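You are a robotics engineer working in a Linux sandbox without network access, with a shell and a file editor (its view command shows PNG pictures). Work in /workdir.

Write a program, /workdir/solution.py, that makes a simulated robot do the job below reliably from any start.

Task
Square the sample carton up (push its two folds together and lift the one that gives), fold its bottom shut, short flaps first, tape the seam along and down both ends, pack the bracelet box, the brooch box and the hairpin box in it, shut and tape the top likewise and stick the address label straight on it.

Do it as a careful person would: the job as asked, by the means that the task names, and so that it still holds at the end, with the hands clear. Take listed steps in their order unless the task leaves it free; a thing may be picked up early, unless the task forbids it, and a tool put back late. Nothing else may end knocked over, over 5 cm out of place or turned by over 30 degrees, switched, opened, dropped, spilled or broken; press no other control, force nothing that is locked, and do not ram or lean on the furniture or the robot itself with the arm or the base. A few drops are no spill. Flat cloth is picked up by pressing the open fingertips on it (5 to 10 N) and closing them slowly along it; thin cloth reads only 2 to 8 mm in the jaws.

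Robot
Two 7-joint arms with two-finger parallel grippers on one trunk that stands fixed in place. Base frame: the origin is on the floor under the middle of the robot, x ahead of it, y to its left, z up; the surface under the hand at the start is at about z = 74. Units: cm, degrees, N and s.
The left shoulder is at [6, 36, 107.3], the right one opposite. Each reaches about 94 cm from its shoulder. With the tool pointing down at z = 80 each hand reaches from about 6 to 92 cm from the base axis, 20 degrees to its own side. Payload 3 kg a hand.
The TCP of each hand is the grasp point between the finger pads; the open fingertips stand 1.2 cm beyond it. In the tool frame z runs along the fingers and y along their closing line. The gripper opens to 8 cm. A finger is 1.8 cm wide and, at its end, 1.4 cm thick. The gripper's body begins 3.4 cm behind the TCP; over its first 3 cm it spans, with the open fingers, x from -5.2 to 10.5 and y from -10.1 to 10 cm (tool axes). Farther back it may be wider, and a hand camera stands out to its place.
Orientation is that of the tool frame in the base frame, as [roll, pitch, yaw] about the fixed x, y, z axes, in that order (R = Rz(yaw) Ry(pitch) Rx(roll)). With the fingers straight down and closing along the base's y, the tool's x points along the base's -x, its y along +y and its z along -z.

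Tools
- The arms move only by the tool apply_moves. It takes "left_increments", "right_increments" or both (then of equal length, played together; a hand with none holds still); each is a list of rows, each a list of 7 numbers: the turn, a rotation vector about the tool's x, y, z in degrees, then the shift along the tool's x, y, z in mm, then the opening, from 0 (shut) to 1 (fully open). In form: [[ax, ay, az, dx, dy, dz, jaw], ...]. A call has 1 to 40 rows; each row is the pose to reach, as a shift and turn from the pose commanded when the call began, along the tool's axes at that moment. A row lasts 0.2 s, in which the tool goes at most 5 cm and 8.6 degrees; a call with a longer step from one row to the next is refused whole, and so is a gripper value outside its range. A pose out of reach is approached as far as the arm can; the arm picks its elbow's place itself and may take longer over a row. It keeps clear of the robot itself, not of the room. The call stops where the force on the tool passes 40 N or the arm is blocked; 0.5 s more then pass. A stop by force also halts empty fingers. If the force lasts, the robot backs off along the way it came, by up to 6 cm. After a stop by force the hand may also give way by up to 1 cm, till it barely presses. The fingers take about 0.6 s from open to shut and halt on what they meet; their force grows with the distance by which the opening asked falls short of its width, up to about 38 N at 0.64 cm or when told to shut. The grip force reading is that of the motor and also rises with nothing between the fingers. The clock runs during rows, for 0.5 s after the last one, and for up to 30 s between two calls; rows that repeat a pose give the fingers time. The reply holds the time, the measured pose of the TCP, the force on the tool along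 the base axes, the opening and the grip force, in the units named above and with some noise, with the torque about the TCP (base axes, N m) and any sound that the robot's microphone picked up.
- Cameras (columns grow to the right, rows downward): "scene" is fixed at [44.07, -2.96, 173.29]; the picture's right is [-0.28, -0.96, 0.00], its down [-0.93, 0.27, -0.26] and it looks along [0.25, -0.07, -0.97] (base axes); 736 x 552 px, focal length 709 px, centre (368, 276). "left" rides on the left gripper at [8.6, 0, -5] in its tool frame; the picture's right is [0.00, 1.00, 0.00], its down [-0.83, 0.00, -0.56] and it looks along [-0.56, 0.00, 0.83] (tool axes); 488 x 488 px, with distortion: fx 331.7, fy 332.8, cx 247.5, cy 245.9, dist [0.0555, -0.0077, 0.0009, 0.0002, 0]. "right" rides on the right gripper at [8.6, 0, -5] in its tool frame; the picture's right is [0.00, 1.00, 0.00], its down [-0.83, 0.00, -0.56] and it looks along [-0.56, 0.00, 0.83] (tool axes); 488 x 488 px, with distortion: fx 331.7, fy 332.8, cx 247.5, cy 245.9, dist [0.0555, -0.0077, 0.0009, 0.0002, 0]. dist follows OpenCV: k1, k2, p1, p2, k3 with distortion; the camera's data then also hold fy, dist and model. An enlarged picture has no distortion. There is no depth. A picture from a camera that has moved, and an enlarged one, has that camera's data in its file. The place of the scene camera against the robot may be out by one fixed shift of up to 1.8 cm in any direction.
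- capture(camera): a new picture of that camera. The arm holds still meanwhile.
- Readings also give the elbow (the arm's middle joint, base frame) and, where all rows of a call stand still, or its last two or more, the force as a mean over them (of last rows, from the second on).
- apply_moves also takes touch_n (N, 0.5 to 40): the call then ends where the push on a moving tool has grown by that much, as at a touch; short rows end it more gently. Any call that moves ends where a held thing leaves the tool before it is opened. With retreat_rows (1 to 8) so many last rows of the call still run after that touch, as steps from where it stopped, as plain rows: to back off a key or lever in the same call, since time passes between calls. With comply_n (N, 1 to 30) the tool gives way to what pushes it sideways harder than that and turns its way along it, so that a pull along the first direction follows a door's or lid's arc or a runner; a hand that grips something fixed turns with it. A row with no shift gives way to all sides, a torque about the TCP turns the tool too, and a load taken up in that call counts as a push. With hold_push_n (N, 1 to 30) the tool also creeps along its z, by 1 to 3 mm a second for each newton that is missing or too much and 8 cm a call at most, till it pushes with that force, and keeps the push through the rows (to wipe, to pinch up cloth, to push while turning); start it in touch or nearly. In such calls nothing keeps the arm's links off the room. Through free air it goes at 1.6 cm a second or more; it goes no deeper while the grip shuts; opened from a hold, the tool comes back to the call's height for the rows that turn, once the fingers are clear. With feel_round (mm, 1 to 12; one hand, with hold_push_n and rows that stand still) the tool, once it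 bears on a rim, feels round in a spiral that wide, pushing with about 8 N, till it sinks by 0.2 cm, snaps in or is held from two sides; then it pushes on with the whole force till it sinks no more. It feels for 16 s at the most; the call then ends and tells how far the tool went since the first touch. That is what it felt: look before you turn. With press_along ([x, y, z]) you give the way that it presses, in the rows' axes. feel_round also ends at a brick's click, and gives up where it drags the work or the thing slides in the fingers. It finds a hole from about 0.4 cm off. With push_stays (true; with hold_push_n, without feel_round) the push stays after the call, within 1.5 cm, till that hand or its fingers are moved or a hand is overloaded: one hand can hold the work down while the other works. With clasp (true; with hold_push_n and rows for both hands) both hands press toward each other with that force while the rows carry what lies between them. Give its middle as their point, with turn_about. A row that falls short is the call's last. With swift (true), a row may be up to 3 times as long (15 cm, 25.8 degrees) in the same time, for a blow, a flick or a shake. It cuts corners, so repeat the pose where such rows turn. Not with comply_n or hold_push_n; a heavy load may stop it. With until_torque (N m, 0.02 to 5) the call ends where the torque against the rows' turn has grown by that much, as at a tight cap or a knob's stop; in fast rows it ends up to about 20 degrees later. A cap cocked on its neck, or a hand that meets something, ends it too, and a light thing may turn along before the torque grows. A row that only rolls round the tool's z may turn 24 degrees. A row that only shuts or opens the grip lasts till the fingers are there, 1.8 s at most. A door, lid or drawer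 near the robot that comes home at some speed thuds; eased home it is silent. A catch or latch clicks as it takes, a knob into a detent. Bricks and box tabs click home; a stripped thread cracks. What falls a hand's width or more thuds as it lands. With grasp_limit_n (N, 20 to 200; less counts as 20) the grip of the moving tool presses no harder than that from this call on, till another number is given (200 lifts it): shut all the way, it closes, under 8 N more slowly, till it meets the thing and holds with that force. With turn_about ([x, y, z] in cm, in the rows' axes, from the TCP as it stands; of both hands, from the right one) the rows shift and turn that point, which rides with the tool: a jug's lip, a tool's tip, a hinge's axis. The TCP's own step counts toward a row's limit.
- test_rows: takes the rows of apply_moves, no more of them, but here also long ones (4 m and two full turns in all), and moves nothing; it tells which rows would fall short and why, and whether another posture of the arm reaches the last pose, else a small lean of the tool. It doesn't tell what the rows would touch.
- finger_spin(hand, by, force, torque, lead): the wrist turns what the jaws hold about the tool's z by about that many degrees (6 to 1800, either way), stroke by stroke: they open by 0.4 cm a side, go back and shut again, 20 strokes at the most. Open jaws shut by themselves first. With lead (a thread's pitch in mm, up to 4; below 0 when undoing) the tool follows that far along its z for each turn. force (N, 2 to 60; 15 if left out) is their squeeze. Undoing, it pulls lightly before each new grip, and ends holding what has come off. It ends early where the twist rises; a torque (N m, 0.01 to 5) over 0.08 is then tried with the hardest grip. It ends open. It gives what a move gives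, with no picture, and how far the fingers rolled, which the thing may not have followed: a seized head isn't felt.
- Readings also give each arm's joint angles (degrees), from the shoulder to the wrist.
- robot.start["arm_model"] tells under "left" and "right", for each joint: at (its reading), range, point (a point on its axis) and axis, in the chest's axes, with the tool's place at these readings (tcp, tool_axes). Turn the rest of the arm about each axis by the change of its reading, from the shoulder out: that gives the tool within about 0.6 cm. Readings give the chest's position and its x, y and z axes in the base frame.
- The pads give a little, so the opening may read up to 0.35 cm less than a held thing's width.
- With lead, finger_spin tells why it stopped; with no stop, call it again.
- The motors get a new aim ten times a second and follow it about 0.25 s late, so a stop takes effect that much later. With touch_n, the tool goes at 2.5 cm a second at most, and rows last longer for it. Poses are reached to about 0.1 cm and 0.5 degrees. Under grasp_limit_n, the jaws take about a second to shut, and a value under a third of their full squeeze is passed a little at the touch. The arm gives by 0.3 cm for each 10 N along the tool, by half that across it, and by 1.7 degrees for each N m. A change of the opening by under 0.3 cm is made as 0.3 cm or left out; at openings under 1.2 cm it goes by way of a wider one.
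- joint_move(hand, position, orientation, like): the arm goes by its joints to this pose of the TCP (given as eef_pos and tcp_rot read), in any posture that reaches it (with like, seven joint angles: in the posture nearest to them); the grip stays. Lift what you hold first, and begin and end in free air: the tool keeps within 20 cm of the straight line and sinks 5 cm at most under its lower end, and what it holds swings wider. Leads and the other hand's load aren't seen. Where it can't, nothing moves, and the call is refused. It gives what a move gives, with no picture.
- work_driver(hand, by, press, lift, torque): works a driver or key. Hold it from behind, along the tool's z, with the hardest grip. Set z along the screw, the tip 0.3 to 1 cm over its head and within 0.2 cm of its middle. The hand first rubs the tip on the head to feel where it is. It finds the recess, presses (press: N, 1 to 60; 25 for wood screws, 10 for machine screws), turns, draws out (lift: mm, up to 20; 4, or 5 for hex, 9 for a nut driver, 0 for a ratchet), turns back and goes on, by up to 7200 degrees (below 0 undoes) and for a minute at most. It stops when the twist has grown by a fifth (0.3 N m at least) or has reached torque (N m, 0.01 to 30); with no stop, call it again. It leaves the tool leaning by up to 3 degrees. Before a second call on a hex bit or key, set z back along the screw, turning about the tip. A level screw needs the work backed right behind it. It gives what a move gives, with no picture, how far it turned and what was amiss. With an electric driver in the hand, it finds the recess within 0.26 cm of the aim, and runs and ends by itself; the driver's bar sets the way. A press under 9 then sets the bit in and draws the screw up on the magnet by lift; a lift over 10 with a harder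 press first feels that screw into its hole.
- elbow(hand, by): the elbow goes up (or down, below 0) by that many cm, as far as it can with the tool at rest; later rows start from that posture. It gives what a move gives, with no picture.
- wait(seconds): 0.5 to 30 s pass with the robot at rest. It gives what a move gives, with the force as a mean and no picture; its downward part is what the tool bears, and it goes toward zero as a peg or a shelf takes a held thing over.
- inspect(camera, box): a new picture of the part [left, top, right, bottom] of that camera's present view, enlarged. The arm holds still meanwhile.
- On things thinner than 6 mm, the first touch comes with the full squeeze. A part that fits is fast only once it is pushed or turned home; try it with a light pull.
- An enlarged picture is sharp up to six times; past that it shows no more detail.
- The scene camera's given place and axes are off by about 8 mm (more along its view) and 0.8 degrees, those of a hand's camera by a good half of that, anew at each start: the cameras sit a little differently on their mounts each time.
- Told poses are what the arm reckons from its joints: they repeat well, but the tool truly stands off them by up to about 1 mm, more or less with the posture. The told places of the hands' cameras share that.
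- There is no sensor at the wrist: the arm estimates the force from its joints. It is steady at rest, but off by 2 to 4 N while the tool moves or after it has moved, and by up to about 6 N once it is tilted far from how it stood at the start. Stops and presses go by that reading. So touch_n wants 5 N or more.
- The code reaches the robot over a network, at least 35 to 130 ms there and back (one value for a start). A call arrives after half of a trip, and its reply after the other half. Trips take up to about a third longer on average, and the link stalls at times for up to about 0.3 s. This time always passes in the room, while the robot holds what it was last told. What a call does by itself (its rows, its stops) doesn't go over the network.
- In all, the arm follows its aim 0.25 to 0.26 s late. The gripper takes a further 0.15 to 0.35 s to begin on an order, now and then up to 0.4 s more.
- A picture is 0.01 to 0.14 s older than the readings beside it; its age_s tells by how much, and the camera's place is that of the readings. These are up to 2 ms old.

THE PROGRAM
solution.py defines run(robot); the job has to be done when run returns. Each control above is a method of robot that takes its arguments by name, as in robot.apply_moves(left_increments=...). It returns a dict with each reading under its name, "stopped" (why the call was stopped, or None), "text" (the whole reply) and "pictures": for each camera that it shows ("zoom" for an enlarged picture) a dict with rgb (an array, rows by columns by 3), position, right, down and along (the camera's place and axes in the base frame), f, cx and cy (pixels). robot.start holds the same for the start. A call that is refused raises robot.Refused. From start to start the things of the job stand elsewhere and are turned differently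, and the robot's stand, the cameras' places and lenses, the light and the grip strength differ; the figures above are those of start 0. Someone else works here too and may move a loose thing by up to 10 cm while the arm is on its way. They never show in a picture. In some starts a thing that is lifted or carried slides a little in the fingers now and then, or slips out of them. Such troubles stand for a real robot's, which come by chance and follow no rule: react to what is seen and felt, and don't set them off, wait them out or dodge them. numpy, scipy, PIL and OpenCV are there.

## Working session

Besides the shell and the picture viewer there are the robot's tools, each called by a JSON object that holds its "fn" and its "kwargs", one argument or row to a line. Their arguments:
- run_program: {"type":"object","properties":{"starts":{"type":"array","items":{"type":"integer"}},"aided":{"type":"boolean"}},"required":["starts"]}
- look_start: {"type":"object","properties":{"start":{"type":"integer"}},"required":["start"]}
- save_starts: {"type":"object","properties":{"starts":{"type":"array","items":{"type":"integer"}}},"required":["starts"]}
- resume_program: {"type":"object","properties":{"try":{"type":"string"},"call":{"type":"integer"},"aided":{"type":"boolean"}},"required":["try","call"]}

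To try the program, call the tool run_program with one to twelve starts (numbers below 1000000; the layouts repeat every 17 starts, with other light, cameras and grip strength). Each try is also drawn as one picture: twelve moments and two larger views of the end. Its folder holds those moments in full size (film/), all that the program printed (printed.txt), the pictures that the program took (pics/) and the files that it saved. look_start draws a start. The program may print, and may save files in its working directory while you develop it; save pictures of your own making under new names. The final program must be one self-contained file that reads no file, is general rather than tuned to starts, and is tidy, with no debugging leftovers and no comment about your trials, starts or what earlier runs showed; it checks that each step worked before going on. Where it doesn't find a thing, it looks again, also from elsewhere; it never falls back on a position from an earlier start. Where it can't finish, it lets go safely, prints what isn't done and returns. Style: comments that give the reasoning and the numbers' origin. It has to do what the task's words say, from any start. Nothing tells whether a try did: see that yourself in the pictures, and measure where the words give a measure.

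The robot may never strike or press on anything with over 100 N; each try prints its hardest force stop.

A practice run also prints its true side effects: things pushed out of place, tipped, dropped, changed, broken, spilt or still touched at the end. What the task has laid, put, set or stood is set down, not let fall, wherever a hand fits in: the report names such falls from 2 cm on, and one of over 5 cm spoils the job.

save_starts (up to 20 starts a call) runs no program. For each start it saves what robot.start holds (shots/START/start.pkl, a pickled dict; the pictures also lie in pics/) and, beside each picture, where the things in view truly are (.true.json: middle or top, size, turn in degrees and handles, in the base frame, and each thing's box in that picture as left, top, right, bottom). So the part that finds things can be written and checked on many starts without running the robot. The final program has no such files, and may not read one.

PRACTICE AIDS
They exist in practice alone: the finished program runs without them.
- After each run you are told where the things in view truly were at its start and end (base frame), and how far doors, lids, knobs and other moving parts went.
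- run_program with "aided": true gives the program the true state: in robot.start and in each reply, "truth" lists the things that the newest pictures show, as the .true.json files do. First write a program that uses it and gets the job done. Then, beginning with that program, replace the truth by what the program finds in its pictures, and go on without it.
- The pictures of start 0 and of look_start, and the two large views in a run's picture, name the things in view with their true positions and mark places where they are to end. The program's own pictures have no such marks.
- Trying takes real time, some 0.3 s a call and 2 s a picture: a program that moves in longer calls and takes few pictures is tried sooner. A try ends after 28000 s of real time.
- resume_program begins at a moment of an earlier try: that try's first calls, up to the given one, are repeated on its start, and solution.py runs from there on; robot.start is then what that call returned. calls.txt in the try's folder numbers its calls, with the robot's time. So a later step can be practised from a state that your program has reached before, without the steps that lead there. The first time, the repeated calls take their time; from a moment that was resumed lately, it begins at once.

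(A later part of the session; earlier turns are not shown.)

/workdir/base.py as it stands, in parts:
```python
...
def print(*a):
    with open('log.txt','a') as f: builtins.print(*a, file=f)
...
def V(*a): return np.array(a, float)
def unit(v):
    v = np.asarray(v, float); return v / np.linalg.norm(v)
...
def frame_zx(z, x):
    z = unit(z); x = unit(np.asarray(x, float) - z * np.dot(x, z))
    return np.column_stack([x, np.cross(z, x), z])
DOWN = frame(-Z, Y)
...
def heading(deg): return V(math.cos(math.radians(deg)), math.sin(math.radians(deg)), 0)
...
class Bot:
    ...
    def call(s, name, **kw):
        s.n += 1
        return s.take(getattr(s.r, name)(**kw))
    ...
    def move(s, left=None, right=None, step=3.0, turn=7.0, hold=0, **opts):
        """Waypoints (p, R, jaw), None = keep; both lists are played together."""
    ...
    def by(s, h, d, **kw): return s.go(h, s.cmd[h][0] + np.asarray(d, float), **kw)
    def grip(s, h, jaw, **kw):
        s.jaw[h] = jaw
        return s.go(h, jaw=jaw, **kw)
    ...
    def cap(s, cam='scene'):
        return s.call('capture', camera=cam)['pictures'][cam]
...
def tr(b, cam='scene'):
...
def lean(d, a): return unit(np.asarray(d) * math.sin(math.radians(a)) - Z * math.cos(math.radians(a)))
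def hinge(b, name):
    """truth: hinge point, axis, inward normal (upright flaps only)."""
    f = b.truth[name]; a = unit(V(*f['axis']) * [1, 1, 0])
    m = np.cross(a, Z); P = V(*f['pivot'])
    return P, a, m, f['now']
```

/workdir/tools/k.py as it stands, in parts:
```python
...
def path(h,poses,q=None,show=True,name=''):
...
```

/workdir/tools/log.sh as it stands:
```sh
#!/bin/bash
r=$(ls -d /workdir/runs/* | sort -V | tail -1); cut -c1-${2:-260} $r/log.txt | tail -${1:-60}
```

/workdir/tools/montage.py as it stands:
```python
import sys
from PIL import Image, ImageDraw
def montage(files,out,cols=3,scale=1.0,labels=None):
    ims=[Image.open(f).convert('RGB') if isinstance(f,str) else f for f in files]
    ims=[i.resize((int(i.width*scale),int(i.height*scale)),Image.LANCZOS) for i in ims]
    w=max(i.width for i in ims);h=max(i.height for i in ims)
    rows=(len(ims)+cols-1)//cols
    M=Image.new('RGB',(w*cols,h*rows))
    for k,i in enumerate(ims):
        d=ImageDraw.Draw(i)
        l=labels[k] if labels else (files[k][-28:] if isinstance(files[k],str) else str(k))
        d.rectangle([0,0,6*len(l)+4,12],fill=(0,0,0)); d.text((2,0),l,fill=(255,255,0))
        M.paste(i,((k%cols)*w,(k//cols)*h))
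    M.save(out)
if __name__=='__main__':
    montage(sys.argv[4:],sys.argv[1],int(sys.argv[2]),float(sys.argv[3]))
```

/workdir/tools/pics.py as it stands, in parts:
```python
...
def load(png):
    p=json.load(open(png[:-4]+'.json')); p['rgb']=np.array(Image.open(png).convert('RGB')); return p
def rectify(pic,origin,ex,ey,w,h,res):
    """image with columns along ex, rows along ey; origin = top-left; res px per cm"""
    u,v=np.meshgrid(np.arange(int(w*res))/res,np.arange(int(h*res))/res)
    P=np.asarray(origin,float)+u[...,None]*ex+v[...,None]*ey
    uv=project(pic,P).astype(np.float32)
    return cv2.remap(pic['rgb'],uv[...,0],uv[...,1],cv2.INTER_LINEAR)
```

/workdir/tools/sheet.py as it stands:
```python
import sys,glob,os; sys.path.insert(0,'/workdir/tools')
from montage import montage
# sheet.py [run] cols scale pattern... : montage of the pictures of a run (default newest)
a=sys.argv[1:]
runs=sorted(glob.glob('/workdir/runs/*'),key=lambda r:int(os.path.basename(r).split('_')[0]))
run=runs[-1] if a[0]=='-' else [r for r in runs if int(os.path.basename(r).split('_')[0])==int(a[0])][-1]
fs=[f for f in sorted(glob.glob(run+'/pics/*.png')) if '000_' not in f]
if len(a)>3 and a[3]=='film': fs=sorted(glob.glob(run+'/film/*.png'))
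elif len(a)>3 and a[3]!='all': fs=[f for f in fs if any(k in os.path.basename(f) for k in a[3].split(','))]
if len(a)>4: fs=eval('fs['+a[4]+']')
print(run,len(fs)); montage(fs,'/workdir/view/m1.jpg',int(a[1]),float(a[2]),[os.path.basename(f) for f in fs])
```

```bash
cd /workdir; tools/log.sh 60 180
```

```text
#1 t138.6 R [51.0 -18.3 97.6] e0.1/0 F[2 -2 -1] w0.3/28 
#2 t142.2 L [55.0 15.0 108.0] e0.0/0 F[-1 0 1] w0.0/22 
   T C[65.5, -11.3, 86.4] y-94.0 t90 in[57.9, -10.9, 82.2] -94.0 bb=-1 bt=0 bw=114 fb=1 ft=0 lb=-1 lt=1 lw=66 rb=1 rt=1 rw=66
#4 t146.2 L [57.2 2.3 97.0] e0.0/0 F[-2 1 3] w0.0/22 
   T C[65.5, -11.1, 86.4] y-94.0 t90 in[57.8, -10.6, 82.2] -94.0 bb=-1 bt=0 bw=115 fb=1 ft=0 lb=-1 lt=1 lw=65 rb=1 rt=1 rw=65
#5 t148.0 L [58.5 -1.4 97.0] e0.0/0 F[-1 2 2] w0.0/21 
   T C[65.8, -11.9, 86.4] y-94.0 t90 in[58.1, -11.4, 82.2] -94.0 bb=-1 bt=-0 bw=112 fb=1 ft=0 lb=-1 lt=2 lw=68 rb=1 rt=1 rw=68
#6 t149.6 L [59.3 -3.2 97.1] e0.0/0 F[-2 3 4] w0.0/22 
   T C[66.5, -14.9, 86.4] y-95.0 t90 in[58.8, -14.3, 82.2] -95.0 bb=-1 bt=-0 bw=101 fb=1 ft=0 lb=-1 lt=4 lw=79 rb=1 rt=1 rw=79
#7 t151.1 L [59.9 -5.8 96.9] e0.0/0 F[-1 4 3] w0.0/22 
   T C[66.4, -18.5, 86.4] y-94.0 t90 in[58.8, -18.0, 82.2] -94.0 bb=-0 bt=-0 bw=87 fb=1 ft=0 lb=-1 lt=9 lw=93 rb=1 rt=1 rw=93
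#8 t152.7 L [59.6 -8.1 96.3] e0.3/0 F[1 8 5] w0.0/22 
   T C[66.3, -19.6, 86.4] y-95.0 t90 in[58.6, -19.0, 82.2] -95.0 bb=-0 bt=-1 bw=83 fb=1 ft=0 lb=-1 lt=27 lw=97 rb=1 rt=1 rw=97
#9 t154.1 L [59.5 -8.9 95.9] e0.8/0 F[3 12 14] w0.0/21 
   T C[66.3, -19.7, 86.4] y-95.0 t90 in[58.7, -19.0, 82.2] -95.0 bb=-0 bt=-2 bw=84 fb=1 ft=0 lb=-1 lt=35 lw=96 rb=1 rt=1 rw=96
#10 t155.2 L [59.5 -9.0 95.8] e1.6/1 F[0 15 32] w0.0/22 
   SHORT left [  6.3  31.7  30.2 106.   68.5  39.   61. ]
   T C[66.4, -19.7, 86.4] y-95.0 t90 in[58.7, -19.0, 82.2] -95.0 bb=-1 bt=-2 bw=84 fb=2 ft=0 lb=-1 lt=37 lw=96 rb=1 rt=1 rw=96
#11 t156.1 L [59.8 -8.8 95.9] e2.6/1 F[3 5 6] w0.9/0 row 2 (left hand): the force on the tool passed its limit at 44 N (the readings
   T C[66.3, -19.8, 86.4] y-94.0 t90 in[58.7, -19.2, 82.2] -94.0 bb=1 bt=-2 bw=84 fb=0 ft=0 lb=-1 lt=33 lw=96 rb=1 rt=1 rw=96
   T C[66.4, -19.7, 86.4] y-94.0 t90 in[58.7, -19.2, 82.2] -94.0 bb=1 bt=-2 bw=84 fb=1 ft=0 lb=-1 lt=34 lw=96 rt=1 rw=96
```

```bash
cd /workdir; cat > solution.py <<'EOF'
import sys; sys.path.insert(0,'/workdir')
from base import *
def run(robot):
    b = Bot(robot); b.jaw['right']=0;  b.jaw['left']=0; tr(b)
    m0=heading(-94); z=lean(m0,62); R=frame_zx(z,Z)
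    def go(phi,r,out=0,**k):
        P,a,m,now=hinge(b,'left top flap'); 
        c,s=math.cos(math.radians(phi)),math.sin(math.radians(phi))
        rep=b.move(left=(P+r*(s*m+c*Z)+(1.3+out)*(-c*m+s*Z)-0.3*z,R,0),hold=2,**k); tr(b,None)
        if rep['stopped']: raise SystemExit
    try:
        go(25,4,1)
        for phi,r in [(35,4),(45,3.5),(55,3),(65,2.6),(75,2.3),(85,2.1),(95,2)]: go(phi,r,step=1)
        tr(b); b.cap('left')
        go(70,2,3,step=1); b.call('wait',seconds=3); tr(b)
        go(60,2.8,0,step=1); go(75,2.3,step=1); go(95,2,0,step=1); b.call('wait',seconds=25); go(70,2,3,step=1); b.call('wait',seconds=3); tr(b)
    except SystemExit: tr(b)
EOF
```

```text
(no output)
```

{"fn": "resume_program", "kwargs": {
  "try": "019_start4",
  "call": 75,
  "aided": true
}}

```text
start 4: the program ran to its end; ended at 160 s after 8 calls; force stops 1, the hardest at 41 N; side effects: sample carton left top is still touched; sample carton back top is still touched; picture: runs/020_start4/film.png
truly, at the start (base frame, cm): sample carton middle [66.5, -14.0, 74.2], turned -93.0 degrees; bracelet box middle [68.0, 6.8, 75.6], turned 150.0 degrees; sample carton inside top [62.3, -13.8, 81.8], turned -93.0 degrees; brooch box middle [51.8, 11.8, 75.8], turned -61.0 degrees; hairpin box middle [51.0, 26.4, 75.5], turned 151.0 degrees; address label middle [78.5, 17.6, 81.5], turned -98.0 degrees; sample carton back bottom flap middle [57.1, -28.5, 75.1], turned to 0.0 degrees (shut 90.0, open 0.0); sample carton front bottom flap middle [57.9, -13.5, 74.2], turned to 0.0 degrees (shut 90.0, open 0.0); sample carton left bottom flap middle [58.5, -10.1, 74.8], turned to 0.0 degrees (shut 90.0, open 0.0); sample carton back wall middle [65.7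, -29.0, 75.1], turned to 178.0 degrees (shut 90.0, open 0.0); sample carton left wall middle [66.7, -10.5, 74.8], turned to 2.0 degrees (shut 90.0, open 0.0); sample carton back top flap middle [74.3, -29.5, 75.1], turned to 0.0 degrees (shut 90.0, open 0.0); label feeder middle [81.0, 17.2, 77.7], turned -98.0 degrees; sample carton front top flap middle [75.2, -14.5, 74.2], turned to 0.0 degrees (shut 90.0, open 0.0); sample carton left top flap middle [75.0, -11.0, 74.8], turned to 0.0 degrees (shut 90.0, open 0.0); blue tape gun middle [68.7, -51.2, 76.9], turned 13.0 degrees
truly, at the end (base frame, cm): sample carton middle [66.3, -22.4, 86.5], turned -98.0 degrees; sample carton inside top [58.7, -21.5, 82.3], turned -98.0 degrees; brooch box middle [51.8, 11.8, 75.8], turned -61.0 degrees; address label middle [78.5, 17.6, 81.5], turned -98.0 degrees; sample carton left top flap middle [59.9, -10.7, 94.1], turned to 30.9 degrees (shut 90.0, open 0.0); sample carton back top flap middle [51.5, -17.4, 95.1], turned to -4.3 degrees (shut 90.0, open 0.0); sample carton left wall middle [60.5, -8.9, 86.4], turned to 101.3 degrees (shut 90.0, open 0.0); sample carton back wall middle [51.8, -17.5, 86.5], turned to 78.7 degrees (shut 90.0, open 0.0); sample carton right top flap middle [57.6, -30.9, 94.8], turned to 1.5 degrees (shut 90.0, open 0.0); sample carton front top flap middle [66.3, -22.4, 95.1], turned to 0.4 degrees (shut 90.0, open 0.0); sample carton left bottom flap middle [60.5, -8.9, 78.2], turned to -1.3 degrees (shut 90.0, open 0.0); sample carton right wall middle [57.5, -31.1, 86.5], turned to 101.3 degrees (shut 90.0, open 0.0); sample carton back bottom flap middle [51.8, -17.6, 77.8], turned to 1.6 degrees (shut 90.0, open 0.0); sample carton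 front bottom flap middle [66.3, -22.5, 77.8], turned to 0.3 degrees (shut 90.0, open 0.0); sample carton right bottom flap middle [57.5, -31.1, 78.3], turned to 0.8 degrees (shut 90.0, open 0.0); label feeder middle [81.0, 17.2, 77.7], turned -98.0 degrees
truly, parts that move: sample carton back bottom flap turns from 90 (shut) to 0 (open) degrees: 0 at the start, -4.8 to 1.6 on the way, 1.6 at the end; sample carton front bottom flap turns from 90 (shut) to 0 (open) degrees: 0 at the start, 0 to 6.4 on the way, 0.3 at the end; sample carton left bottom flap turns from 90 (shut) to 0 (open) degrees: 0 at the start, -1.3 to 0 on the way, -1.3 at the end; sample carton back wall turns from 90 (shut) to 0 (open) degrees: 178 at the start, 76.1 to 178 on the way, 78.7 at the end; sample carton left wall turns from 90 (shut) to 0 (open) degrees: 2 at the start, 2 to 103.9 on the way, 101.3 at the end; sample carton back top flap turns from 90 (shut) to 0 (open) degrees: 0 at the start, -5.8 to 0 on the way, -4.3 at the end; sample carton front top flap turns from 90 (shut) to 0 (open) degrees: 0 at the start, 0 to 0.4 on the way, 0.4 at the end; sample carton left top flap turns from 90 (shut) to 0 (open) degrees: 0 at the start, 0 to 34.2 on the way, 30.9 at the end
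```

```bash
cd /workdir; tools/log.sh 60 180
```

```text
   T C[66.3, -19.6, 86.4] y-95.0 t90 in[58.6, -19.0, 82.2] -95.0 bb=-0 bt=-1 bw=83 fb=1 ft=0 lb=-1 lt=27 lw=97 rb=1 rt=1 rw=97
#2 t153.9 L [59.5 -6.6 95.4] e0.3/0 F[0 2 3] w0.0/22 
   T C[66.2, -19.5, 86.4] y-94.0 t90 in[58.6, -19.0, 82.2] -94.0 bb=0 bt=-0 bw=83 fb=1 ft=0 lb=-1 lt=17 lw=97 rb=1 rt=1 rw=97
#3 t155.3 L [59.4 -7.7 95.1] e0.3/0 F[2 11 6] w0.0/22 
   T C[66.2, -20.7, 86.4] y-95.0 t90 in[58.5, -20.0, 82.2] -95.0 bb=0 bt=-2 bw=80 fb=1 ft=0 lb=-1 lt=22 lw=100 rb=1 rt=1 rw=100
#4 t156.7 L [59.7 -8.4 94.7] e0.7/0 F[2 16 14] w0.0/22 
   T C[66.0, -22.2, 86.4] y-96.0 t90 in[58.4, -21.3, 82.2] -96.0 bb=-0 bt=-3 bw=76 fb=1 ft=0 lb=-1 lt=23 lw=104 rb=1 rt=1 rw=104
#5 t158.1 L [59.9 -9.0 94.5] e1.2/0 F[1 21 24] w0.0/22 
   T C[66.1, -22.6, 86.4] y-97.0 t90 in[58.5, -21.6, 82.2] -97.0 bb=-2 bt=-5 bw=76 fb=3 ft=0 lb=-1 lt=28 lw=104 rb=1 rt=1 rw=104
#6 t159.2 L [60.3 -9.4 94.3] e1.5/0 F[0 22 30] w0.0/22 
   T C[66.2, -22.7, 86.4] y-99.0 t90 in[58.6, -21.5, 82.2] -99.0 bb=-5 bt=-6 bw=78 fb=6 ft=0 lb=-1 lt=34 lw=102 rb=1 rt=1 rw=102
#7 t160.1 L [60.5 -9.4 94.5] e2.1/0 F[2 4 8] w0.0/2 row 2 (left hand): the force on the tool passed its limit at 41 N (the readings
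   T C[66.3, -22.7, 86.4] y-99.0 t90 in[58.7, -21.5, 82.2] -99.0 bb=-1 bt=-4 bw=79 fb=2 ft=0 lb=-1 lt=31 lw=101 rb=1 rt=2 rw=101
   T C[66.3, -22.5, 86.4] y-98.0 t90 in[58.7, -21.5, 82.2] -98.0 bb=2 bt=-4 bw=79 fb=0 ft=0 lb=-1 lt=31 lw=101 rb=1 rt=2 rw=101
```

```bash
cd /workdir; sed -n 54,68p runs/015_start4/calls.txt | tr '\n' ';'; cat > solution.py <<'EOF'
import sys; sys.path.insert(0,'/workdir')
from base import *
def run(robot):
    b = Bot(robot); b.jaw['right']=0;  b.jaw['left']=0; tr(b)
    h=heading(-94)
    b.move(left=(b.cmd['left'][0]-1.3*h+0.4*X,),right=(b.cmd['right'][0]+1.3*h-0.4*X,),step=1,hold=2); tr(b,None)
    b.grip('left',0.3,hold=3); tr(b,None); b.by('left',6*Z,step=1); tr(b)
    b.call('wait',seconds=10); tr(b,None)
    b.by('right',-1.0*Z,step=1); tr(b,None)
EOF
```

```text
54 105.5 s wait;55 121.0 s wait;56 123.0 s apply_moves;57 124.9 s apply_moves;58 126.5 s apply_moves;59 128.1 s apply_moves;60 131.8 s apply_moves;61 133.4 s apply_moves;62 134.9 s apply_moves;63 135.0 s capture;64 136.8 s apply_moves;65 136.8 s capture;66 137.8 s apply_moves;67 137.8 s capture;
```

{"fn": "resume_program", "kwargs": {
  "try": "015_start4",
  "call": 61,
  "aided": true
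}}

```text
start 4: the program ran to its end; ended at 150 s after 7 calls; force stops 0; side effects: sample carton back top is still touched; picture: runs/021_start4/film.png
truly, at the start (base frame, cm): sample carton middle [66.5, -14.0, 74.2], turned -93.0 degrees; bracelet box middle [68.0, 6.8, 75.6], turned 150.0 degrees; sample carton inside top [62.3, -13.8, 81.8], turned -93.0 degrees; brooch box middle [51.8, 11.8, 75.8], turned -61.0 degrees; hairpin box middle [51.0, 26.4, 75.5], turned 151.0 degrees; address label middle [78.5, 17.6, 81.5], turned -98.0 degrees; sample carton back bottom flap middle [57.1, -28.5, 75.1], turned to 0.0 degrees (shut 90.0, open 0.0); sample carton front bottom flap middle [57.9, -13.5, 74.2], turned to 0.0 degrees (shut 90.0, open 0.0); sample carton left bottom flap middle [58.5, -10.1, 74.8], turned to 0.0 degrees (shut 90.0, open 0.0); sample carton back wall middle [65.7, -29.0, 75.1], turned to 178.0 degrees (shut 90.0, open 0.0); sample carton left wall middle [66.7, -10.5, 74.8], turned to 2.0 degrees (shut 90.0, open 0.0); sample carton back top flap middle [74.3, -29.5, 75.1], turned to 0.0 degrees (shut 90.0, open 0.0); label feeder middle [81.0, 17.2, 77.7], turned -98.0 degrees; sample carton front top flap middle [75.2, -14.5, 74.2], turned to 0.0 degrees (shut 90.0, open 0.0); sample carton left top flap middle [75.0, -11.0, 74.8], turned to 0.0 degrees (shut 90.0, open 0.0); blue tape gun middle [68.7, -51.2, 76.9], turned 13.0 degrees
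truly, at the end (base frame, cm): sample carton middle [64.2, -13.2, 86.4], turned -94.0 degrees; bracelet box middle [68.0, 6.8, 75.6], turned 150.0 degrees; sample carton inside top [56.5, -12.7, 82.2], turned -94.0 degrees; brooch box middle [51.8, 11.8, 75.8], turned -61.0 degrees; hairpin box middle [51.0, 26.4, 75.5], turned 151.0 degrees; address label middle [78.5, 17.6, 81.5], turned -98.0 degrees; sample carton back top flap middle [50.0, -19.0, 95.1], turned to 0.1 degrees (shut 90.0, open 0.0); sample carton right top flap middle [56.4, -27.2, 94.7], turned to 1.3 degrees (shut 90.0, open 0.0); sample carton back wall middle [50.0, -19.0, 86.4], turned to 116.4 degrees (shut 90.0, open 0.0); sample carton front top flap middle [64.2, -13.2, 95.0], turned to 0.0 degrees (shut 90.0, open 0.0); sample carton right wall middle [56.4, -27.3, 86.4], turned to 63.6 degrees (shut 90.0, open 0.0); sample carton left top flap middle [57.7, -5.0, 94.7], turned to 1.2 degrees (shut 90.0, open 0.0); sample carton back bottom flap middle [49.9, -19.0, 77.8], turned to -0.8 degrees (shut 90.0, open 0.0); sample carton left wall middle [57.7, -5.0, 86.4], turned to 63.6 degrees (shut 90.0, open 0.0); sample carton front bottom flap middle [64.1, -13.2, 77.8], turned to 1.3 degrees (shut 90.0, open 0.0); sample carton left bottom flap middle [57.6, -4.9, 78.2], turned to -1.3 degrees (shut 90.0, open 0.0)
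truly, parts that move: sample carton back bottom flap turns from 90 (shut) to 0 (open) degrees: 0 at the start, -0.8 to 0 on the way, -0.8 at the end; sample carton front bottom flap turns from 90 (shut) to 0 (open) degrees: 0 at the start, 0 to 1.5 on the way, 1.3 at the end; sample carton left bottom flap turns from 90 (shut) to 0 (open) degrees: 0 at the start, -1.4 to 0 on the way, -1.3 at the end; sample carton back wall turns from 90 (shut) to 0 (open) degrees: 178 at the start, 70.8 to 178 on the way, 116.4 at the end; sample carton left wall turns from 90 (shut) to 0 (open) degrees: 2 at the start, 2 to 109.2 on the way, 63.6 at the end; sample carton back top flap turns from 90 (shut) to 0 (open) degrees: 0 at the start, -1.8 to 0.2 on the way, 0.1 at the end; sample carton front top flap turns from 90 (shut) to 0 (open) degrees: 0 at the start, -0.1 to 0.4 on the way, 0 at the end; sample carton left top flap turns from 90 (shut) to 0 (open) degrees: 0 at the start, -0.8 to 3.1 on the way, 1.2 at the end
```

```bash
cd /workdir; tools/log.sh 60 180
```

```text
   T C[64.6, -23.7, 87.4] y-94.0 t90 in[56.9, -23.1, 83.2] -94.0 bb=-1 bt=0 bw=71 fb=1 ft=0 lb=-1 lt=-1 lw=109 rt=1 rw=109
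#2 t134.8 L [65.2 -20.3 98.6] e0.1/0 F[-2 1 1] w0.3/28 R [49.9 -20.7 98.6] e0.1/0 F[1 0 -1] w0.3/28 
   T C[65.0, -22.4, 87.4] y-94.0 t90 in[57.4, -21.9, 83.2] -94.0 bb=-1 bt=0 bw=81 fb=1 ft=0 lb=-1 lt=-1 lw=99 rt=1 rw=99
#3 t136.6 L [65.2 -20.3 98.6] e0.1/0 F[-1 0 2] w2.4/0 
   T C[65.1, -21.4, 87.1] y-94.0 t89 in[57.3, -20.8, 83.0] -94.0 bb=-1 bt=-1 bw=85 fb=1 ft=0 lt=3 lw=95 rb=1 rt=1 rw=95
#4 t138.3 L [65.2 -20.3 104.6] e0.1/0 F[-0 -1 1] w2.4/0 
   T C[64.1, -13.3, 86.8] y-94.0 t88 in[56.3, -12.9, 82.9] -94.0 bb=-1 bt=-2 bw=115 fb=1 ft=0 lt=1 lw=65 rb=1 rt=1 rw=65
   T C[64.1, -13.3, 86.8] y-94.0 t88 in[56.3, -12.9, 82.9] -94.0 bb=-1 bt=-2 bw=116 fb=1 ft=0 lt=1 lw=64 rb=1 rt=1 rw=64
#7 t149.7 R [49.9 -20.8 97.6] e0.0/0 F[1 -0 -1] w0.3/28 
   T C[64.2, -13.2, 86.4] y-94.0 t90 in[56.5, -12.7, 82.2] -94.0 bb=-1 bt=0 bw=116 fb=1 ft=0 lt=1 lw=64 rb=1 rt=1 rw=64
```

```bash
cd /workdir
ls runs; ls view; for r in runs/00[1-6]*; do echo $r $(ls $r/pics/*.png | wc -l); done
```

```text
002_start0
003_start4
004_start4
005_start4
006_start4
007_start4
008_start4
009_start4
010_start4
011_start4
012_start4
013_start4
014_start4
015_start4
016_start4
017_start4
018_start4
019_start4
020_start4
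021_start4
m1.jpg
m2.jpg
runs/002_start0 5
runs/003_start4 21
runs/004_start4 20
runs/005_start4 13
runs/006_start4 13
```

```bash
cd /workdir; ls runs/003_start4/pics/*.png runs/004_start4/pics/*.png runs/005_start4/pics/*.png| xargs -n1 basename | tr '\n' ' '; cat runs/004_start4/solution.py; python tools/sheet.py 4 5 0.4 right,zoom,left
```

```text
000_left.png 000_right.png 000_scene.png 002_scene.png 003_zoom.png 004_zoom.png 005_zoom.png 006_zoom.png 007_zoom.png 008_zoom.png 010_right.png 012_right.png 013_zoom.png 015_right.png 016_zoom.png 019_right.png 020_zoom.png 022_left.png 023_zoom.png 026_left.png 027_zoom.png 000_left.png 000_right.png 000_scene.png 002_scene.png 003_zoom.png 005_right.png 007_right.png 008_zoom.png 011_right.png 012_zoom.png 017_right.png 019_right.png 022_scene.png 023_zoom.png 025_left.png 026_zoom.png 029_left.png 030_zoom.png 032_left.png 033_zoom.png 000_left.png 000_right.png 000_scene.png 004_right.png 005_zoom.png 007_right.png 008_zoom.png 011_right.png 012_zoom.png 014_right.png 015_zoom.png 018_right.png 019_zoom.png import sys; sys.path.insert(0,'/workdir')
from base import *
def run(robot):
    b = Bot(robot)
    b.move(left=(V(50,35,106),DOWN), right=(V(45,-45,106),DOWN))
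    sc = b.cap()
    t = b.truth['blue tape gun']; g = V(*t['centre']); h = heading(t['yaw']); hd = V(*t['handles'][0])
    b.zoom_at('scene', sc, g+12*h, 62)
    b.go('right', hd+V(0,0,15), down(t['yaw'])); b.cap('right')
    b.go('right', g+V(3,0,15), down(t['yaw'])); pic=b.cap('right'); b.zoom_at('right',pic,g+12*h,70)
    b.go('right', g+V(12,0,9), down(t['yaw'])); pic=b.cap('right'); b.zoom_at('right',pic,g+12*h,120)
    b.go('right', hd+V(0,0,15), down(t['yaw']))
    b.go('right', hd+V(0,0,-0.5), down(t['yaw']))
    b.grip('right', 0); b.cap('right'); print(b.truth['blue tape gun'])
    b.by('right', [0,0,22]); b.cap('right'); print(b.truth['blue tape gun'])
    b.go('right', V(50,-25,95), down(70)); sc=b.cap(); t = b.truth['blue tape gun']; print(t)
    g = V(*t['centre']); h = heading(t['yaw']); tip=g+12*h
    b.zoom_at('scene', sc, tip, 62)
    for d in ([0.5,-0.3,-0.8],[0.2,-0.9,-0.3],[0.7,-0.7,-0.1]):
        d=unit(d)
        b.go('left', *view_pose(tip, d, 26, np.cross(Z,d))); pic=b.cap('left'); b.zoom_at('left',pic,tip,90)
/workdir/runs/004_start4 15
```

View /workdir/view/m1.jpg

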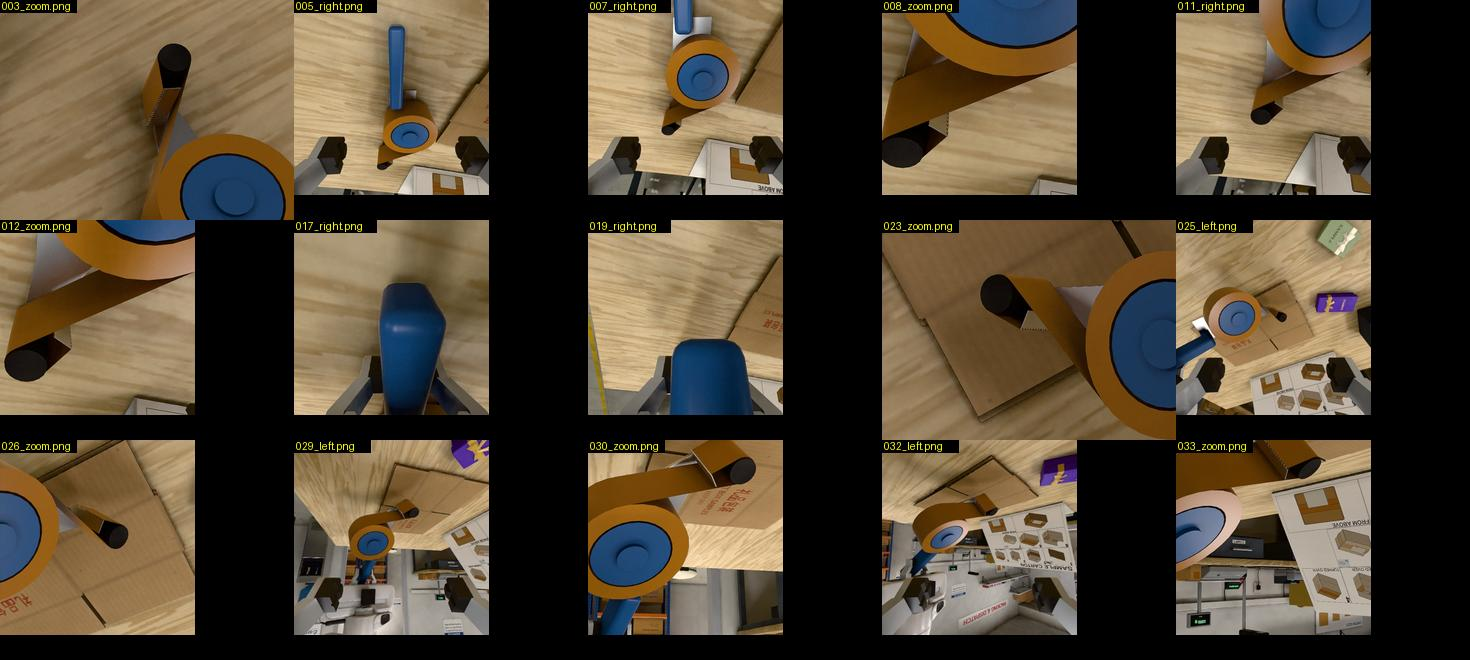

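```bash
cd /workdir; cat tools/pics.py; cat shots/4/pics/*scene*.true.json | python -c "
import json,sys
for t in json.load(sys.stdin)['things']:
    if 'gun' in t['name']: print(t)"
```

```text
import json, sys, numpy as np, cv2
sys.path.insert(0,'/workdir')
from base import *
from PIL import Image
def load(png):
    p=json.load(open(png[:-4]+'.json')); p['rgb']=np.array(Image.open(png).convert('RGB')); return p
def rectify(pic,origin,ex,ey,w,h,res):
    """image with columns along ex, rows along ey; origin = top-left; res px per cm"""
    u,v=np.meshgrid(np.arange(int(w*res))/res,np.arange(int(h*res))/res)
    P=np.asarray(origin,float)+u[...,None]*ex+v[...,None]*ey
    uv=project(pic,P).astype(np.float32)
    return cv2.remap(pic['rgb'],uv[...,0],uv[...,1],cv2.INTER_LINEAR)
{'name': 'blue tape gun', 'centre': [68.7, -51.2, 76.9], 'size': [30.7, 12.5, 5.8], 'yaw': 13.0, 'tilt': 0, 'foot_top_z': [74.0, 79.8], 'handles': [[60.0, -55.0, 76.9]], 'box': [528, 99, 590, 203]}
```

```bash
cd /workdir; cat > tools/gunrect.py <<'EOF'
import sys; sys.path.insert(0,'/workdir/tools')
from pics import *
from builtins import print
g=V(68.7,-51.2,0); u=heading(13); v=np.cross(Z,u)
out=[]
for f,z in [('005_right',78.5),('007_right',79.5),('011_right',79.5),('011_right',74.3)]:
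    p=load(f'/workdir/runs/004_start4/pics/{f}.png')
    res=22
    im=rectify(p,g-17*u+9*v+z*Z,u,-v,34,18,res).copy()
    for a in range(-16,17,2):
        cv2.line(im,((a+17)*res,0),((a+17)*res,18*res),(255,255,255) if a==0 else (90,90,90),1); cv2.putText(im,str(a),((a+17)*res+2,12),0,0.4,(255,0,0))
    for a in range(-8,9,2):
        cv2.line(im,(0,(9-a)*res),(34*res,(9-a)*res),(255,255,255) if a==0 else (90,90,90),1); cv2.putText(im,str(a),(2,(9-a)*res-2),0,0.4,(255,0,0))
    out.append(im)
Image.fromarray(np.vstack([np.hstack(out[:2]),np.hstack(out[2:])])).save('/workdir/view/m1.jpg',quality=88)
EOF
python tools/gunrect.py
```

```text
(no output)
```

View /workdir/view/m1.jpg

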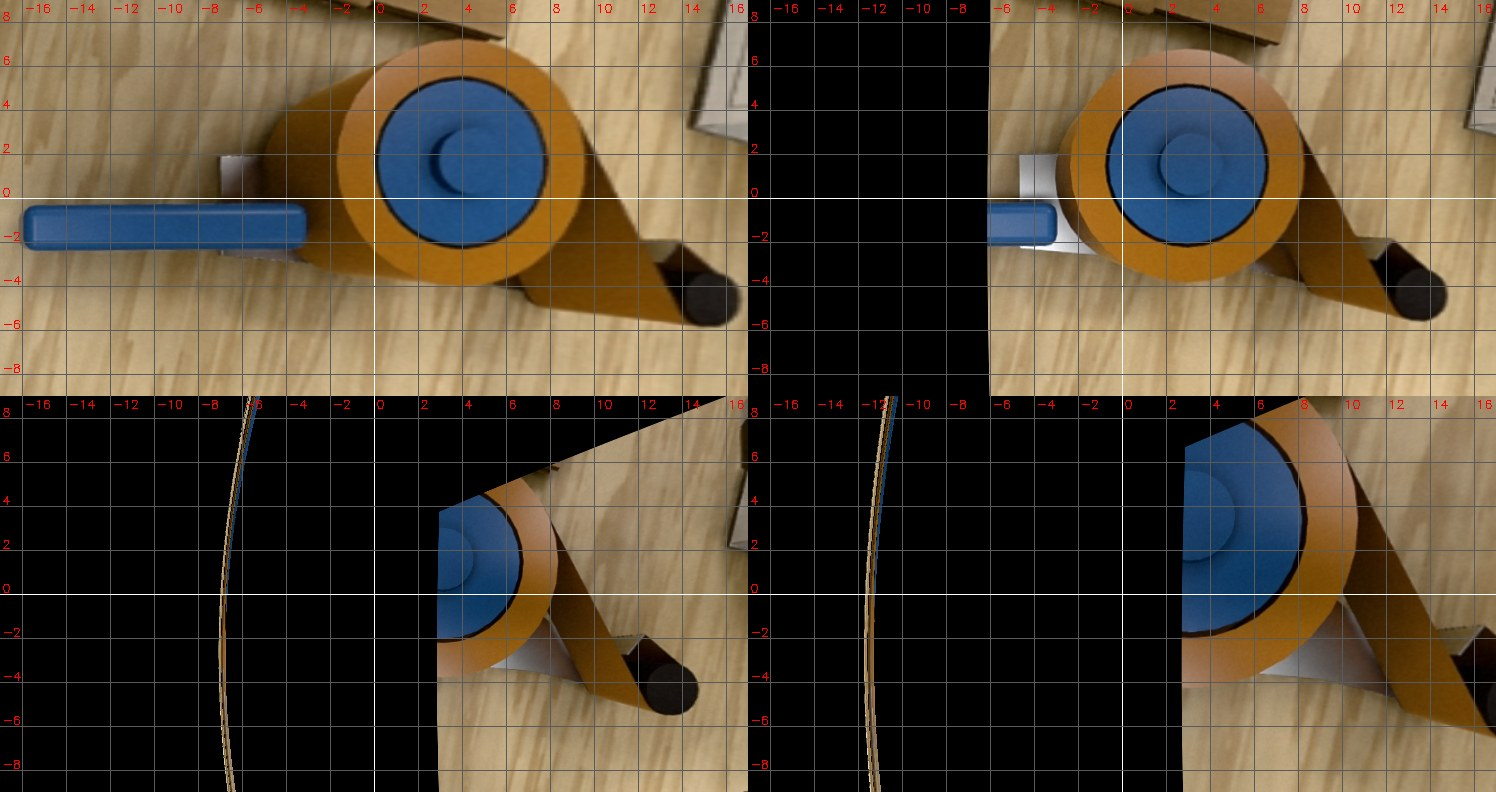

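```bash
cd /workdir
cat > solution.py <<'EOF'
import sys; sys.path.insert(0,'/workdir')
from base import *
def run(robot):
    b = Bot(robot); b.jaw['right']=0
    b.grip('right',0.3,hold=2); b.by('right',-7*b.cmd['right'][1][:,2]); 
    b.move(left=(V(55,15,108),DOWN,1),right=(V(55,-42,108),DOWN,1)); tr(b)
    PL=V(*b.truth['left top flap']['pivot']); PR=V(*b.truth['right top flap']['pivot']); C=(PL+PR)/2; h=unit(PR-PL); print(PL,PR,np.linalg.norm(PR-PL))
    def pose(m,phi,r,le,out=0):
        P=C-11*m; z=lean(m,le); R=frame_zx(z,Z); x=R[:,0]
        c,s=math.cos(math.radians(phi)),math.sin(math.radians(phi)); d=s*m+c*Z; n=-c*m+s*Z
        E=P+r*d+(0.36+out)*n
        lift=max(0,-1.8*x@n)
        return (E+lift*n-1.2*z+0.9*x,R,1)
    def go(phi,r,le,out=0,**k):
        rep=b.move(left=pose(h,phi,r,le,out),right=pose(-h,phi,r,le,out),hold=2,**k); tr(b,None)
        if rep['stopped']: raise SystemExit
    try:
        go(0,2.7,65,5)
        for out in (2,1,0): go(0,2.7,65,out,step=1)
        for phi,r,le in [(15,2.7,65),(30,2.7,65),(45,2.7,65),(60,2.7,65),(75,2.7,65),(90,2.7,65)]: go(phi,r,le,step=1)
        tr(b); b.cap('left')
        go(70,2.7,65,2,step=1); tr(b)
        for phi,r,le in [(60,2.6,62),(75,2.6,62),(90,2.6,62),(100,2.6,60),(110,2.6,58),(120,2.6,55)]: go(phi,r,le,step=1)
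        go(70,2.7,65,2,step=1); tr(b)
    except SystemExit: tr(b)
EOF
```

```text
(no output)
```

{"fn": "resume_program", "kwargs": {
  "try": "021_start4",
  "call": 68,
  "aided": true
}}

```text
start 4: the program ran to its end; ended at 182 s after 26 calls; force stops 0; side effects: none; picture: runs/022_start4/film.png
truly, at the start (base frame, cm): sample carton middle [66.5, -14.0, 74.2], turned -93.0 degrees; bracelet box middle [68.0, 6.8, 75.6], turned 150.0 degrees; sample carton inside top [62.3, -13.8, 81.8], turned -93.0 degrees; brooch box middle [51.8, 11.8, 75.8], turned -61.0 degrees; hairpin box middle [51.0, 26.4, 75.5], turned 151.0 degrees; address label middle [78.5, 17.6, 81.5], turned -98.0 degrees; sample carton back bottom flap middle [57.1, -28.5, 75.1], turned to 0.0 degrees (shut 90.0, open 0.0); sample carton front bottom flap middle [57.9, -13.5, 74.2], turned to 0.0 degrees (shut 90.0, open 0.0); sample carton left bottom flap middle [58.5, -10.1, 74.8], turned to 0.0 degrees (shut 90.0, open 0.0); sample carton back wall middle [65.7, -29.0, 75.1], turned to 178.0 degrees (shut 90.0, open 0.0); sample carton left wall middle [66.7, -10.5, 74.8], turned to 2.0 degrees (shut 90.0, open 0.0); sample carton back top flap middle [74.3, -29.5, 75.1], turned to 0.0 degrees (shut 90.0, open 0.0); label feeder middle [81.0, 17.2, 77.7], turned -98.0 degrees; sample carton front top flap middle [75.2, -14.5, 74.2], turned to 0.0 degrees (shut 90.0, open 0.0); sample carton left top flap middle [75.0, -11.0, 74.8], turned to 0.0 degrees (shut 90.0, open 0.0); blue tape gun middle [68.7, -51.2, 76.9], turned 13.0 degrees
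truly, at the end (base frame, cm): sample carton middle [62.4, -17.7, 86.4], turned -151.0 degrees; address label middle [78.5, 17.6, 81.5], turned -98.0 degrees; sample carton left top flap middle [64.7, -10.1, 94.6], turned to 1.5 degrees (shut 90.0, open 0.0); sample carton front top flap middle [62.4, -17.7, 95.0], turned to 0.0 degrees (shut 90.0, open 0.0); sample carton left wall middle [64.7, -10.0, 86.4], turned to 45.0 degrees (shut 90.0, open 0.0); sample carton right top flap middle [45.4, -21.0, 94.6], turned to 1.5 degrees (shut 90.0, open 0.0); sample carton back top flap middle [47.8, -13.3, 95.0], turned to 0.1 degrees (shut 90.0, open 0.0); sample carton right wall middle [45.4, -21.1, 86.4], turned to 45.0 degrees (shut 90.0, open 0.0); sample carton back wall middle [47.8, -13.3, 86.4], turned to 135.0 degrees (shut 90.0, open 0.0); sample carton left bottom flap middle [64.7, -9.9, 78.2], turned to -1.3 degrees (shut 90.0, open 0.0); sample carton front bottom flap middle [62.3, -17.7, 77.8], turned to 1.0 degrees (shut 90.0, open 0.0); sample carton right bottom flap middle [45.4, -21.0, 78.2], turned to 1.1 degrees (shut 90.0, open 0.0); sample carton back bottom flap middle [47.7, -13.3, 77.8], turned to -0.5 degrees (shut 90.0, open 0.0); blue tape gun middle [68.7, -51.2, 76.9], turned 13.0 degrees; label feeder middle [81.0, 17.2, 77.7], turned -98.0 degrees; leaflet middle [99.8, -21.3, 87.3], turned -91.0 degrees
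truly, parts that move: sample carton back bottom flap turns from 90 (shut) to 0 (open) degrees: 0 at the start, -0.8 to 0 on the way, -0.5 at the end; sample carton front bottom flap turns from 90 (shut) to 0 (open) degrees: 0 at the start, 0 to 1.4 on the way, 1 at the end; sample carton left bottom flap turns from 90 (shut) to 0 (open) degrees: 0 at the start, -1.4 to 0 on the way, -1.3 at the end; sample carton back wall turns from 90 (shut) to 0 (open) degrees: 178 at the start, 70.8 to 178 on the way, 135 at the end; sample carton left wall turns from 90 (shut) to 0 (open) degrees: 2 at the start, 2 to 109.2 on the way, 45 at the end; sample carton back top flap turns from 90 (shut) to 0 (open) degrees: 0 at the start, -1.8 to 0.2 on the way, 0.1 at the end; sample carton front top flap turns from 90 (shut) to 0 (open) degrees: 0 at the start, 0 to 0.3 on the way, 0 at the end; sample carton left top flap turns from 90 (shut) to 0 (open) degrees: 0 at the start, -0.8 to 3.1 on the way, 1.5 at the end
```

```bash
cd /workdir; tools/log.sh 60 180
```

```text
#1 t151.2 R [49.9 -20.8 97.6] e0.0/0 F[1 -0 -1] w2.4/0 
#2 t152.4 R [49.6 -24.8 103.4] e0.1/0 F[1 1 -2] w2.4/0 
#3 t156.1 L [54.9 15.0 108.0] e0.1/0 F[1 1 1] w8.0/0 R [54.9 -42.0 108.0] e0.1/0 F[0 1 -1] w8.0/0 
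   T C[64.1, -13.2, 86.4] y-94.0 t90 in[56.5, -12.7, 82.2] -94.0 bb=-1 bt=0 bw=116 ft=0 lb=-1 lt=1 lw=64 rb=1 rt=1 rw=64
[57.7 -4.9 90.8] [ 56.4 -27.2  90.8] 22.337860237721962
#5 t160.3 L [58.1 1.7 94.8] e0.0/0 F[0 3 4] w8.0/0 R [56.0 -33.9 94.8] e0.0/0 F[1 -0 -2] w8.0/0 
   T C[64.1, -13.2, 86.4] y-94.0 t90 in[56.5, -12.7, 82.2] -94.0 bb=-1 bt=0 bw=116 fb=1 ft=0 lb=-1 lt=1 lw=64 rb=1 rt=1 rw=64
#6 t161.9 L [57.9 -1.2 94.8] e0.0/0 F[-1 1 3] w8.0/0 R [56.1 -30.9 94.8] e0.1/0 F[0 -2 -2] w8.0/0 
   T C[64.4, -13.8, 86.4] y-93.0 t90 in[56.7, -13.3, 82.2] -93.0 bb=-1 bt=0 bw=111 fb=1 ft=0 lb=-1 lt=2 lw=69 rb=1 rt=1 rw=69
#7 t163.1 L [57.8 -2.2 94.8] e0.0/0 F[0 3 4] w8.0/0 R [56.2 -29.9 94.8] e0.0/0 F[1 -2 -2] w8.0/0 
   T C[64.6, -15.0, 86.4] y-92.0 t90 in[56.9, -14.7, 82.2] -92.0 bb=-1 bt=0 bw=100 fb=1 ft=0 lb=-1 lt=2 lw=80 rb=1 rt=2 rw=80
#8 t164.2 L [57.8 -3.2 94.8] e0.1/0 F[-1 2 3] w8.0/0 R [56.3 -28.9 94.8] e0.0/0 F[1 -2 -3] w8.0/0 
   T C[64.7, -16.1, 86.4] y-91.0 t90 in[57.0, -16.0, 82.2] -91.0 bb=-1 bt=0 bw=91 fb=1 ft=0 lb=-1 lt=2 lw=90 rb=1 rt=3 rw=89
#9 t165.6 L [57.7 -4.4 94.8] e0.1/0 F[0 1 3] w8.0/0 R [56.3 -27.7 94.9] e0.1/0 F[1 -2 -3] w8.0/0 
   T C[63.2, -16.4, 86.4] y-118.0 t90 in[56.4, -12.8, 82.2] -118.0 bb=-1 bt=0 bw=115 fb=1 ft=0 lb=-1 lt=2 lw=65 rb=1 rt=2 rw=65
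#10 t166.9 L [57.6 -5.4 94.6] e0.0/0 F[-0 1 4] w8.0/0 R [56.4 -26.7 94.7] e0.1/0 F[3 -0 -2] w8.0/0 
   T C[63.1, -16.9, 86.4] y-130.0 t90 in[57.3, -12.0, 82.2] -130.0 bb=-1 bt=0 bw=123 fb=1 ft=0 lb=-1 lt=2 lw=57 rb=1 rt=2 rw=57
#11 t168.1 L [57.7 -6.0 94.3] e0.0/0 F[0 1 2] w8.0/0 R [56.5 -26.0 94.3] e0.0/0 F[3 -1 -4] w8.0/0 
   T C[63.0, -17.1, 86.4] y-137.0 t90 in[57.8, -11.5, 82.2] -137.0 bb=-1 bt=0 bw=128 fb=1 ft=0 lb=-1 lt=2 lw=52 rb=1 rt=2 rw=52
#12 t169.2 L [57.6 -6.6 93.8] e0.1/0 F[-2 1 4] w8.0/0 R [56.5 -25.6 93.7] e0.1/0 F[2 0 -2] w8.0/0 
   T C[63.0, -17.4, 86.4] y-143.0 t90 in[58.3, -11.3, 82.2] -143.0 bb=-1 bt=0 bw=131 fb=1 ft=0 lb=-1 lt=2 lw=49 rb=1 rt=2 rw=49
#13 t170.4 L [57.6 -6.9 93.1] e0.1/0 F[-2 1 3] w8.0/0 R [56.6 -25.2 93.1] e0.1/0 F[2 0 -2] w8.0/0 
   T C[62.7, -17.5, 86.4] y-147.0 t90 in[58.5, -11.1, 82.2] -147.0 bb=-1 bt=0 bw=134 fb=1 ft=0 lb=-1 lt=2 lw=46 rb=1 rt=2 rw=46
#14 t171.5 L [57.5 -7.1 92.5] e0.1/0 F[-1 1 4] w8.0/0 R [56.5 -25.0 92.5] e0.0/0 F[1 -1 -2] w8.0/0 
   T C[62.6, -17.6, 86.4] y-149.0 t90 in[58.7, -11.0, 82.2] -149.0 bb=-1 bt=0 bw=135 fb=1 ft=0 lb=-1 lt=2 lw=45 rb=1 rt=2 rw=45
   T C[62.6, -17.6, 86.4] y-149.0 t90 in[58.7, -11.0, 82.2] -149.0 bb=-1 bt=0 bw=135 fb=1 ft=0 lb=-1 lt=2 lw=45 rb=1 rt=2 rw=45
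#17 t173.2 L [57.6 -6.1 95.2] e0.1/0 F[0 1 2] w8.0/0 R [56.4 -26.0 95.2] e0.1/0 F[2 0 -3] w8.0/0 
   T C[62.6, -17.6, 86.4] y-149.0 t90 in[58.7, -11.0, 82.2] -149.0 bb=-1 bt=0 bw=135 fb=1 ft=0 lb=-1 lt=2 lw=45 rb=1 rt=2 rw=45
   T C[62.6, -17.6, 86.4] y-149.0 t90 in[58.7, -11.0, 82.2] -149.0 bb=-1 bt=0 bw=135 fb=1 ft=0 lb=-1 lt=2 lw=45 rb=1 rt=2 rw=45
#19 t174.6 L [57.6 -6.5 93.8] e0.1/0 F[-1 2 3] w8.0/0 R [56.5 -25.6 93.8] e0.0/0 F[1 0 -1] w8.0/0 
   T C[62.6, -17.6, 86.4] y-149.0 t90 in[58.7, -11.0, 82.2] -149.0 bb=-1 bt=0 bw=135 fb=1 ft=0 lb=-1 lt=2 lw=45 rb=1 rt=2 rw=45
#20 t175.8 L [57.6 -6.8 93.2] e0.0/0 F[-1 2 3] w8.0/0 R [56.5 -25.2 93.2] e0.0/0 F[2 -0 -2] w8.0/0 
   T C[62.6, -17.6, 86.4] y-149.0 t90 in[58.7, -11.0, 82.2] -149.0 bb=-1 bt=0 bw=135 fb=1 ft=0 lb=-1 lt=2 lw=45 rb=1 rt=2 rw=45
#21 t176.9 L [57.6 -7.0 92.4] e0.1/0 F[-1 0 4] w8.0/0 R [56.5 -25.0 92.5] e0.1/0 F[3 -0 -1] w8.0/0 
   T C[62.6, -17.6, 86.4] y-149.0 t90 in[58.7, -11.0, 82.2] -149.0 bb=-0 bt=0 bw=135 fb=1 ft=0 lb=-1 lt=2 lw=45 rb=1 rt=2 rw=45
#22 t178.1 L [57.6 -7.1 92.1] e0.1/0 F[-2 3 3] w8.0/0 R [56.5 -24.9 92.1] e0.1/0 F[2 -1 -2] w8.0/0 
   T C[62.4, -17.7, 86.4] y-151.0 t90 in[58.6, -11.0, 82.2] -151.0 bb=-0 bt=0 bw=135 fb=1 ft=0 lb=-1 lt=2 lw=45 rb=1 rt=2 rw=45
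#23 t179.2 L [57.6 -7.2 91.7] e0.1/0 F[-1 1 3] w8.0/0 R [56.5 -25.0 91.7] e0.0/0 F[2 1 -2] w8.0/0 
   T C[62.4, -17.7, 86.4] y-151.0 t90 in[58.6, -11.0, 82.2] -151.0 bb=-0 bt=0 bw=135 fb=1 ft=0 lb=-1 lt=2 lw=45 rb=1 rt=2 rw=45
#24 t180.4 L [57.5 -7.1 91.2] e0.1/0 F[-1 2 3] w8.0/0 R [56.5 -25.1 91.2] e0.0/0 F[3 -0 -1] w8.0/0 
   T C[62.4, -17.7, 86.4] y-151.0 t90 in[58.6, -11.0, 82.2] -151.0 bb=-0 bt=0 bw=135 fb=1 ft=0 lb=-1 lt=2 lw=45 rb=1 rt=2 rw=45
#25 t182.3 L [57.6 -6.1 95.3] e0.0/0 F[-1 0 3] w8.0/0 R [56.4 -26.0 95.2] e0.1/0 F[2 -1 -2] w8.0/0 
   T C[62.4, -17.7, 86.4] y-151.0 t90 in[58.6, -11.0, 82.2] -151.0 bb=-0 bt=0 bw=135 fb=1 ft=0 lb=-1 lt=2 lw=45 rb=1 rt=2 rw=45
   T C[62.4, -17.7, 86.4] y-151.0 t90 in[58.6, -11.0, 82.2] -151.0 bb=-0 bt=0 bw=135 fb=1 ft=0 lb=-1 lt=2 lw=45 rb=1 rt=2 rw=45
```

```bash
cd /workdir
cat > solution.py <<'EOF'
import sys; sys.path.insert(0,'/workdir')
from base import *
def run(robot):
    b = Bot(robot); b.jaw['right']=0
    b.move(left=(V(55,15,108),DOWN,1)); tr(b)
    B=V(*b.truth['back top flap']['pivot']); h=heading(b.truth['sample carton']['yaw']); n=np.cross(Z,h)
    P=B-11*h+7.0*n; print(B,P)
    def pose(m,phi,r,le,out=0):
        z=lean(m,le); R=frame_zx(z,Z); x=R[:,0]
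        c,s=math.cos(math.radians(phi)),math.sin(math.radians(phi)); d=s*m+c*Z; n=-c*m+s*Z
        E=P+r*d+(0.36+out)*n
        lift=max(0,-1.8*x@n)
        return (E+lift*n-1.2*z+0.9*x,R,1)
    def go(phi,r,le,out=0,**k):
        rep=b.move(left=pose(h,phi,r,le,out),hold=2,**k); tr(b,None)
        if rep['stopped']: raise SystemExit
    try:
        go(0,2.7,65,8)
        for out in (2,0): go(0,2.7,65,out,step=1)
        for phi,r,le in [(15,2.7,65),(30,2.7,65),(45,2.7,65),(60,2.7,65),(75,2.7,65),(90,2.7,65)]: go(phi,r,le,step=1)
        tr(b); b.cap('left')
        go(70,2.7,65,2,step=1); tr(b)
        for phi,r,le in [(60,2.6,62),(75,2.6,62),(90,2.6,62),(100,2.6,60),(110,2.6,58),(120,2.6,55)]: go(phi,r,le,step=1)
        go(70,2.7,65,2,step=1); tr(b)
    except SystemExit: tr(b)
EOF
```

```text
(no output)
```

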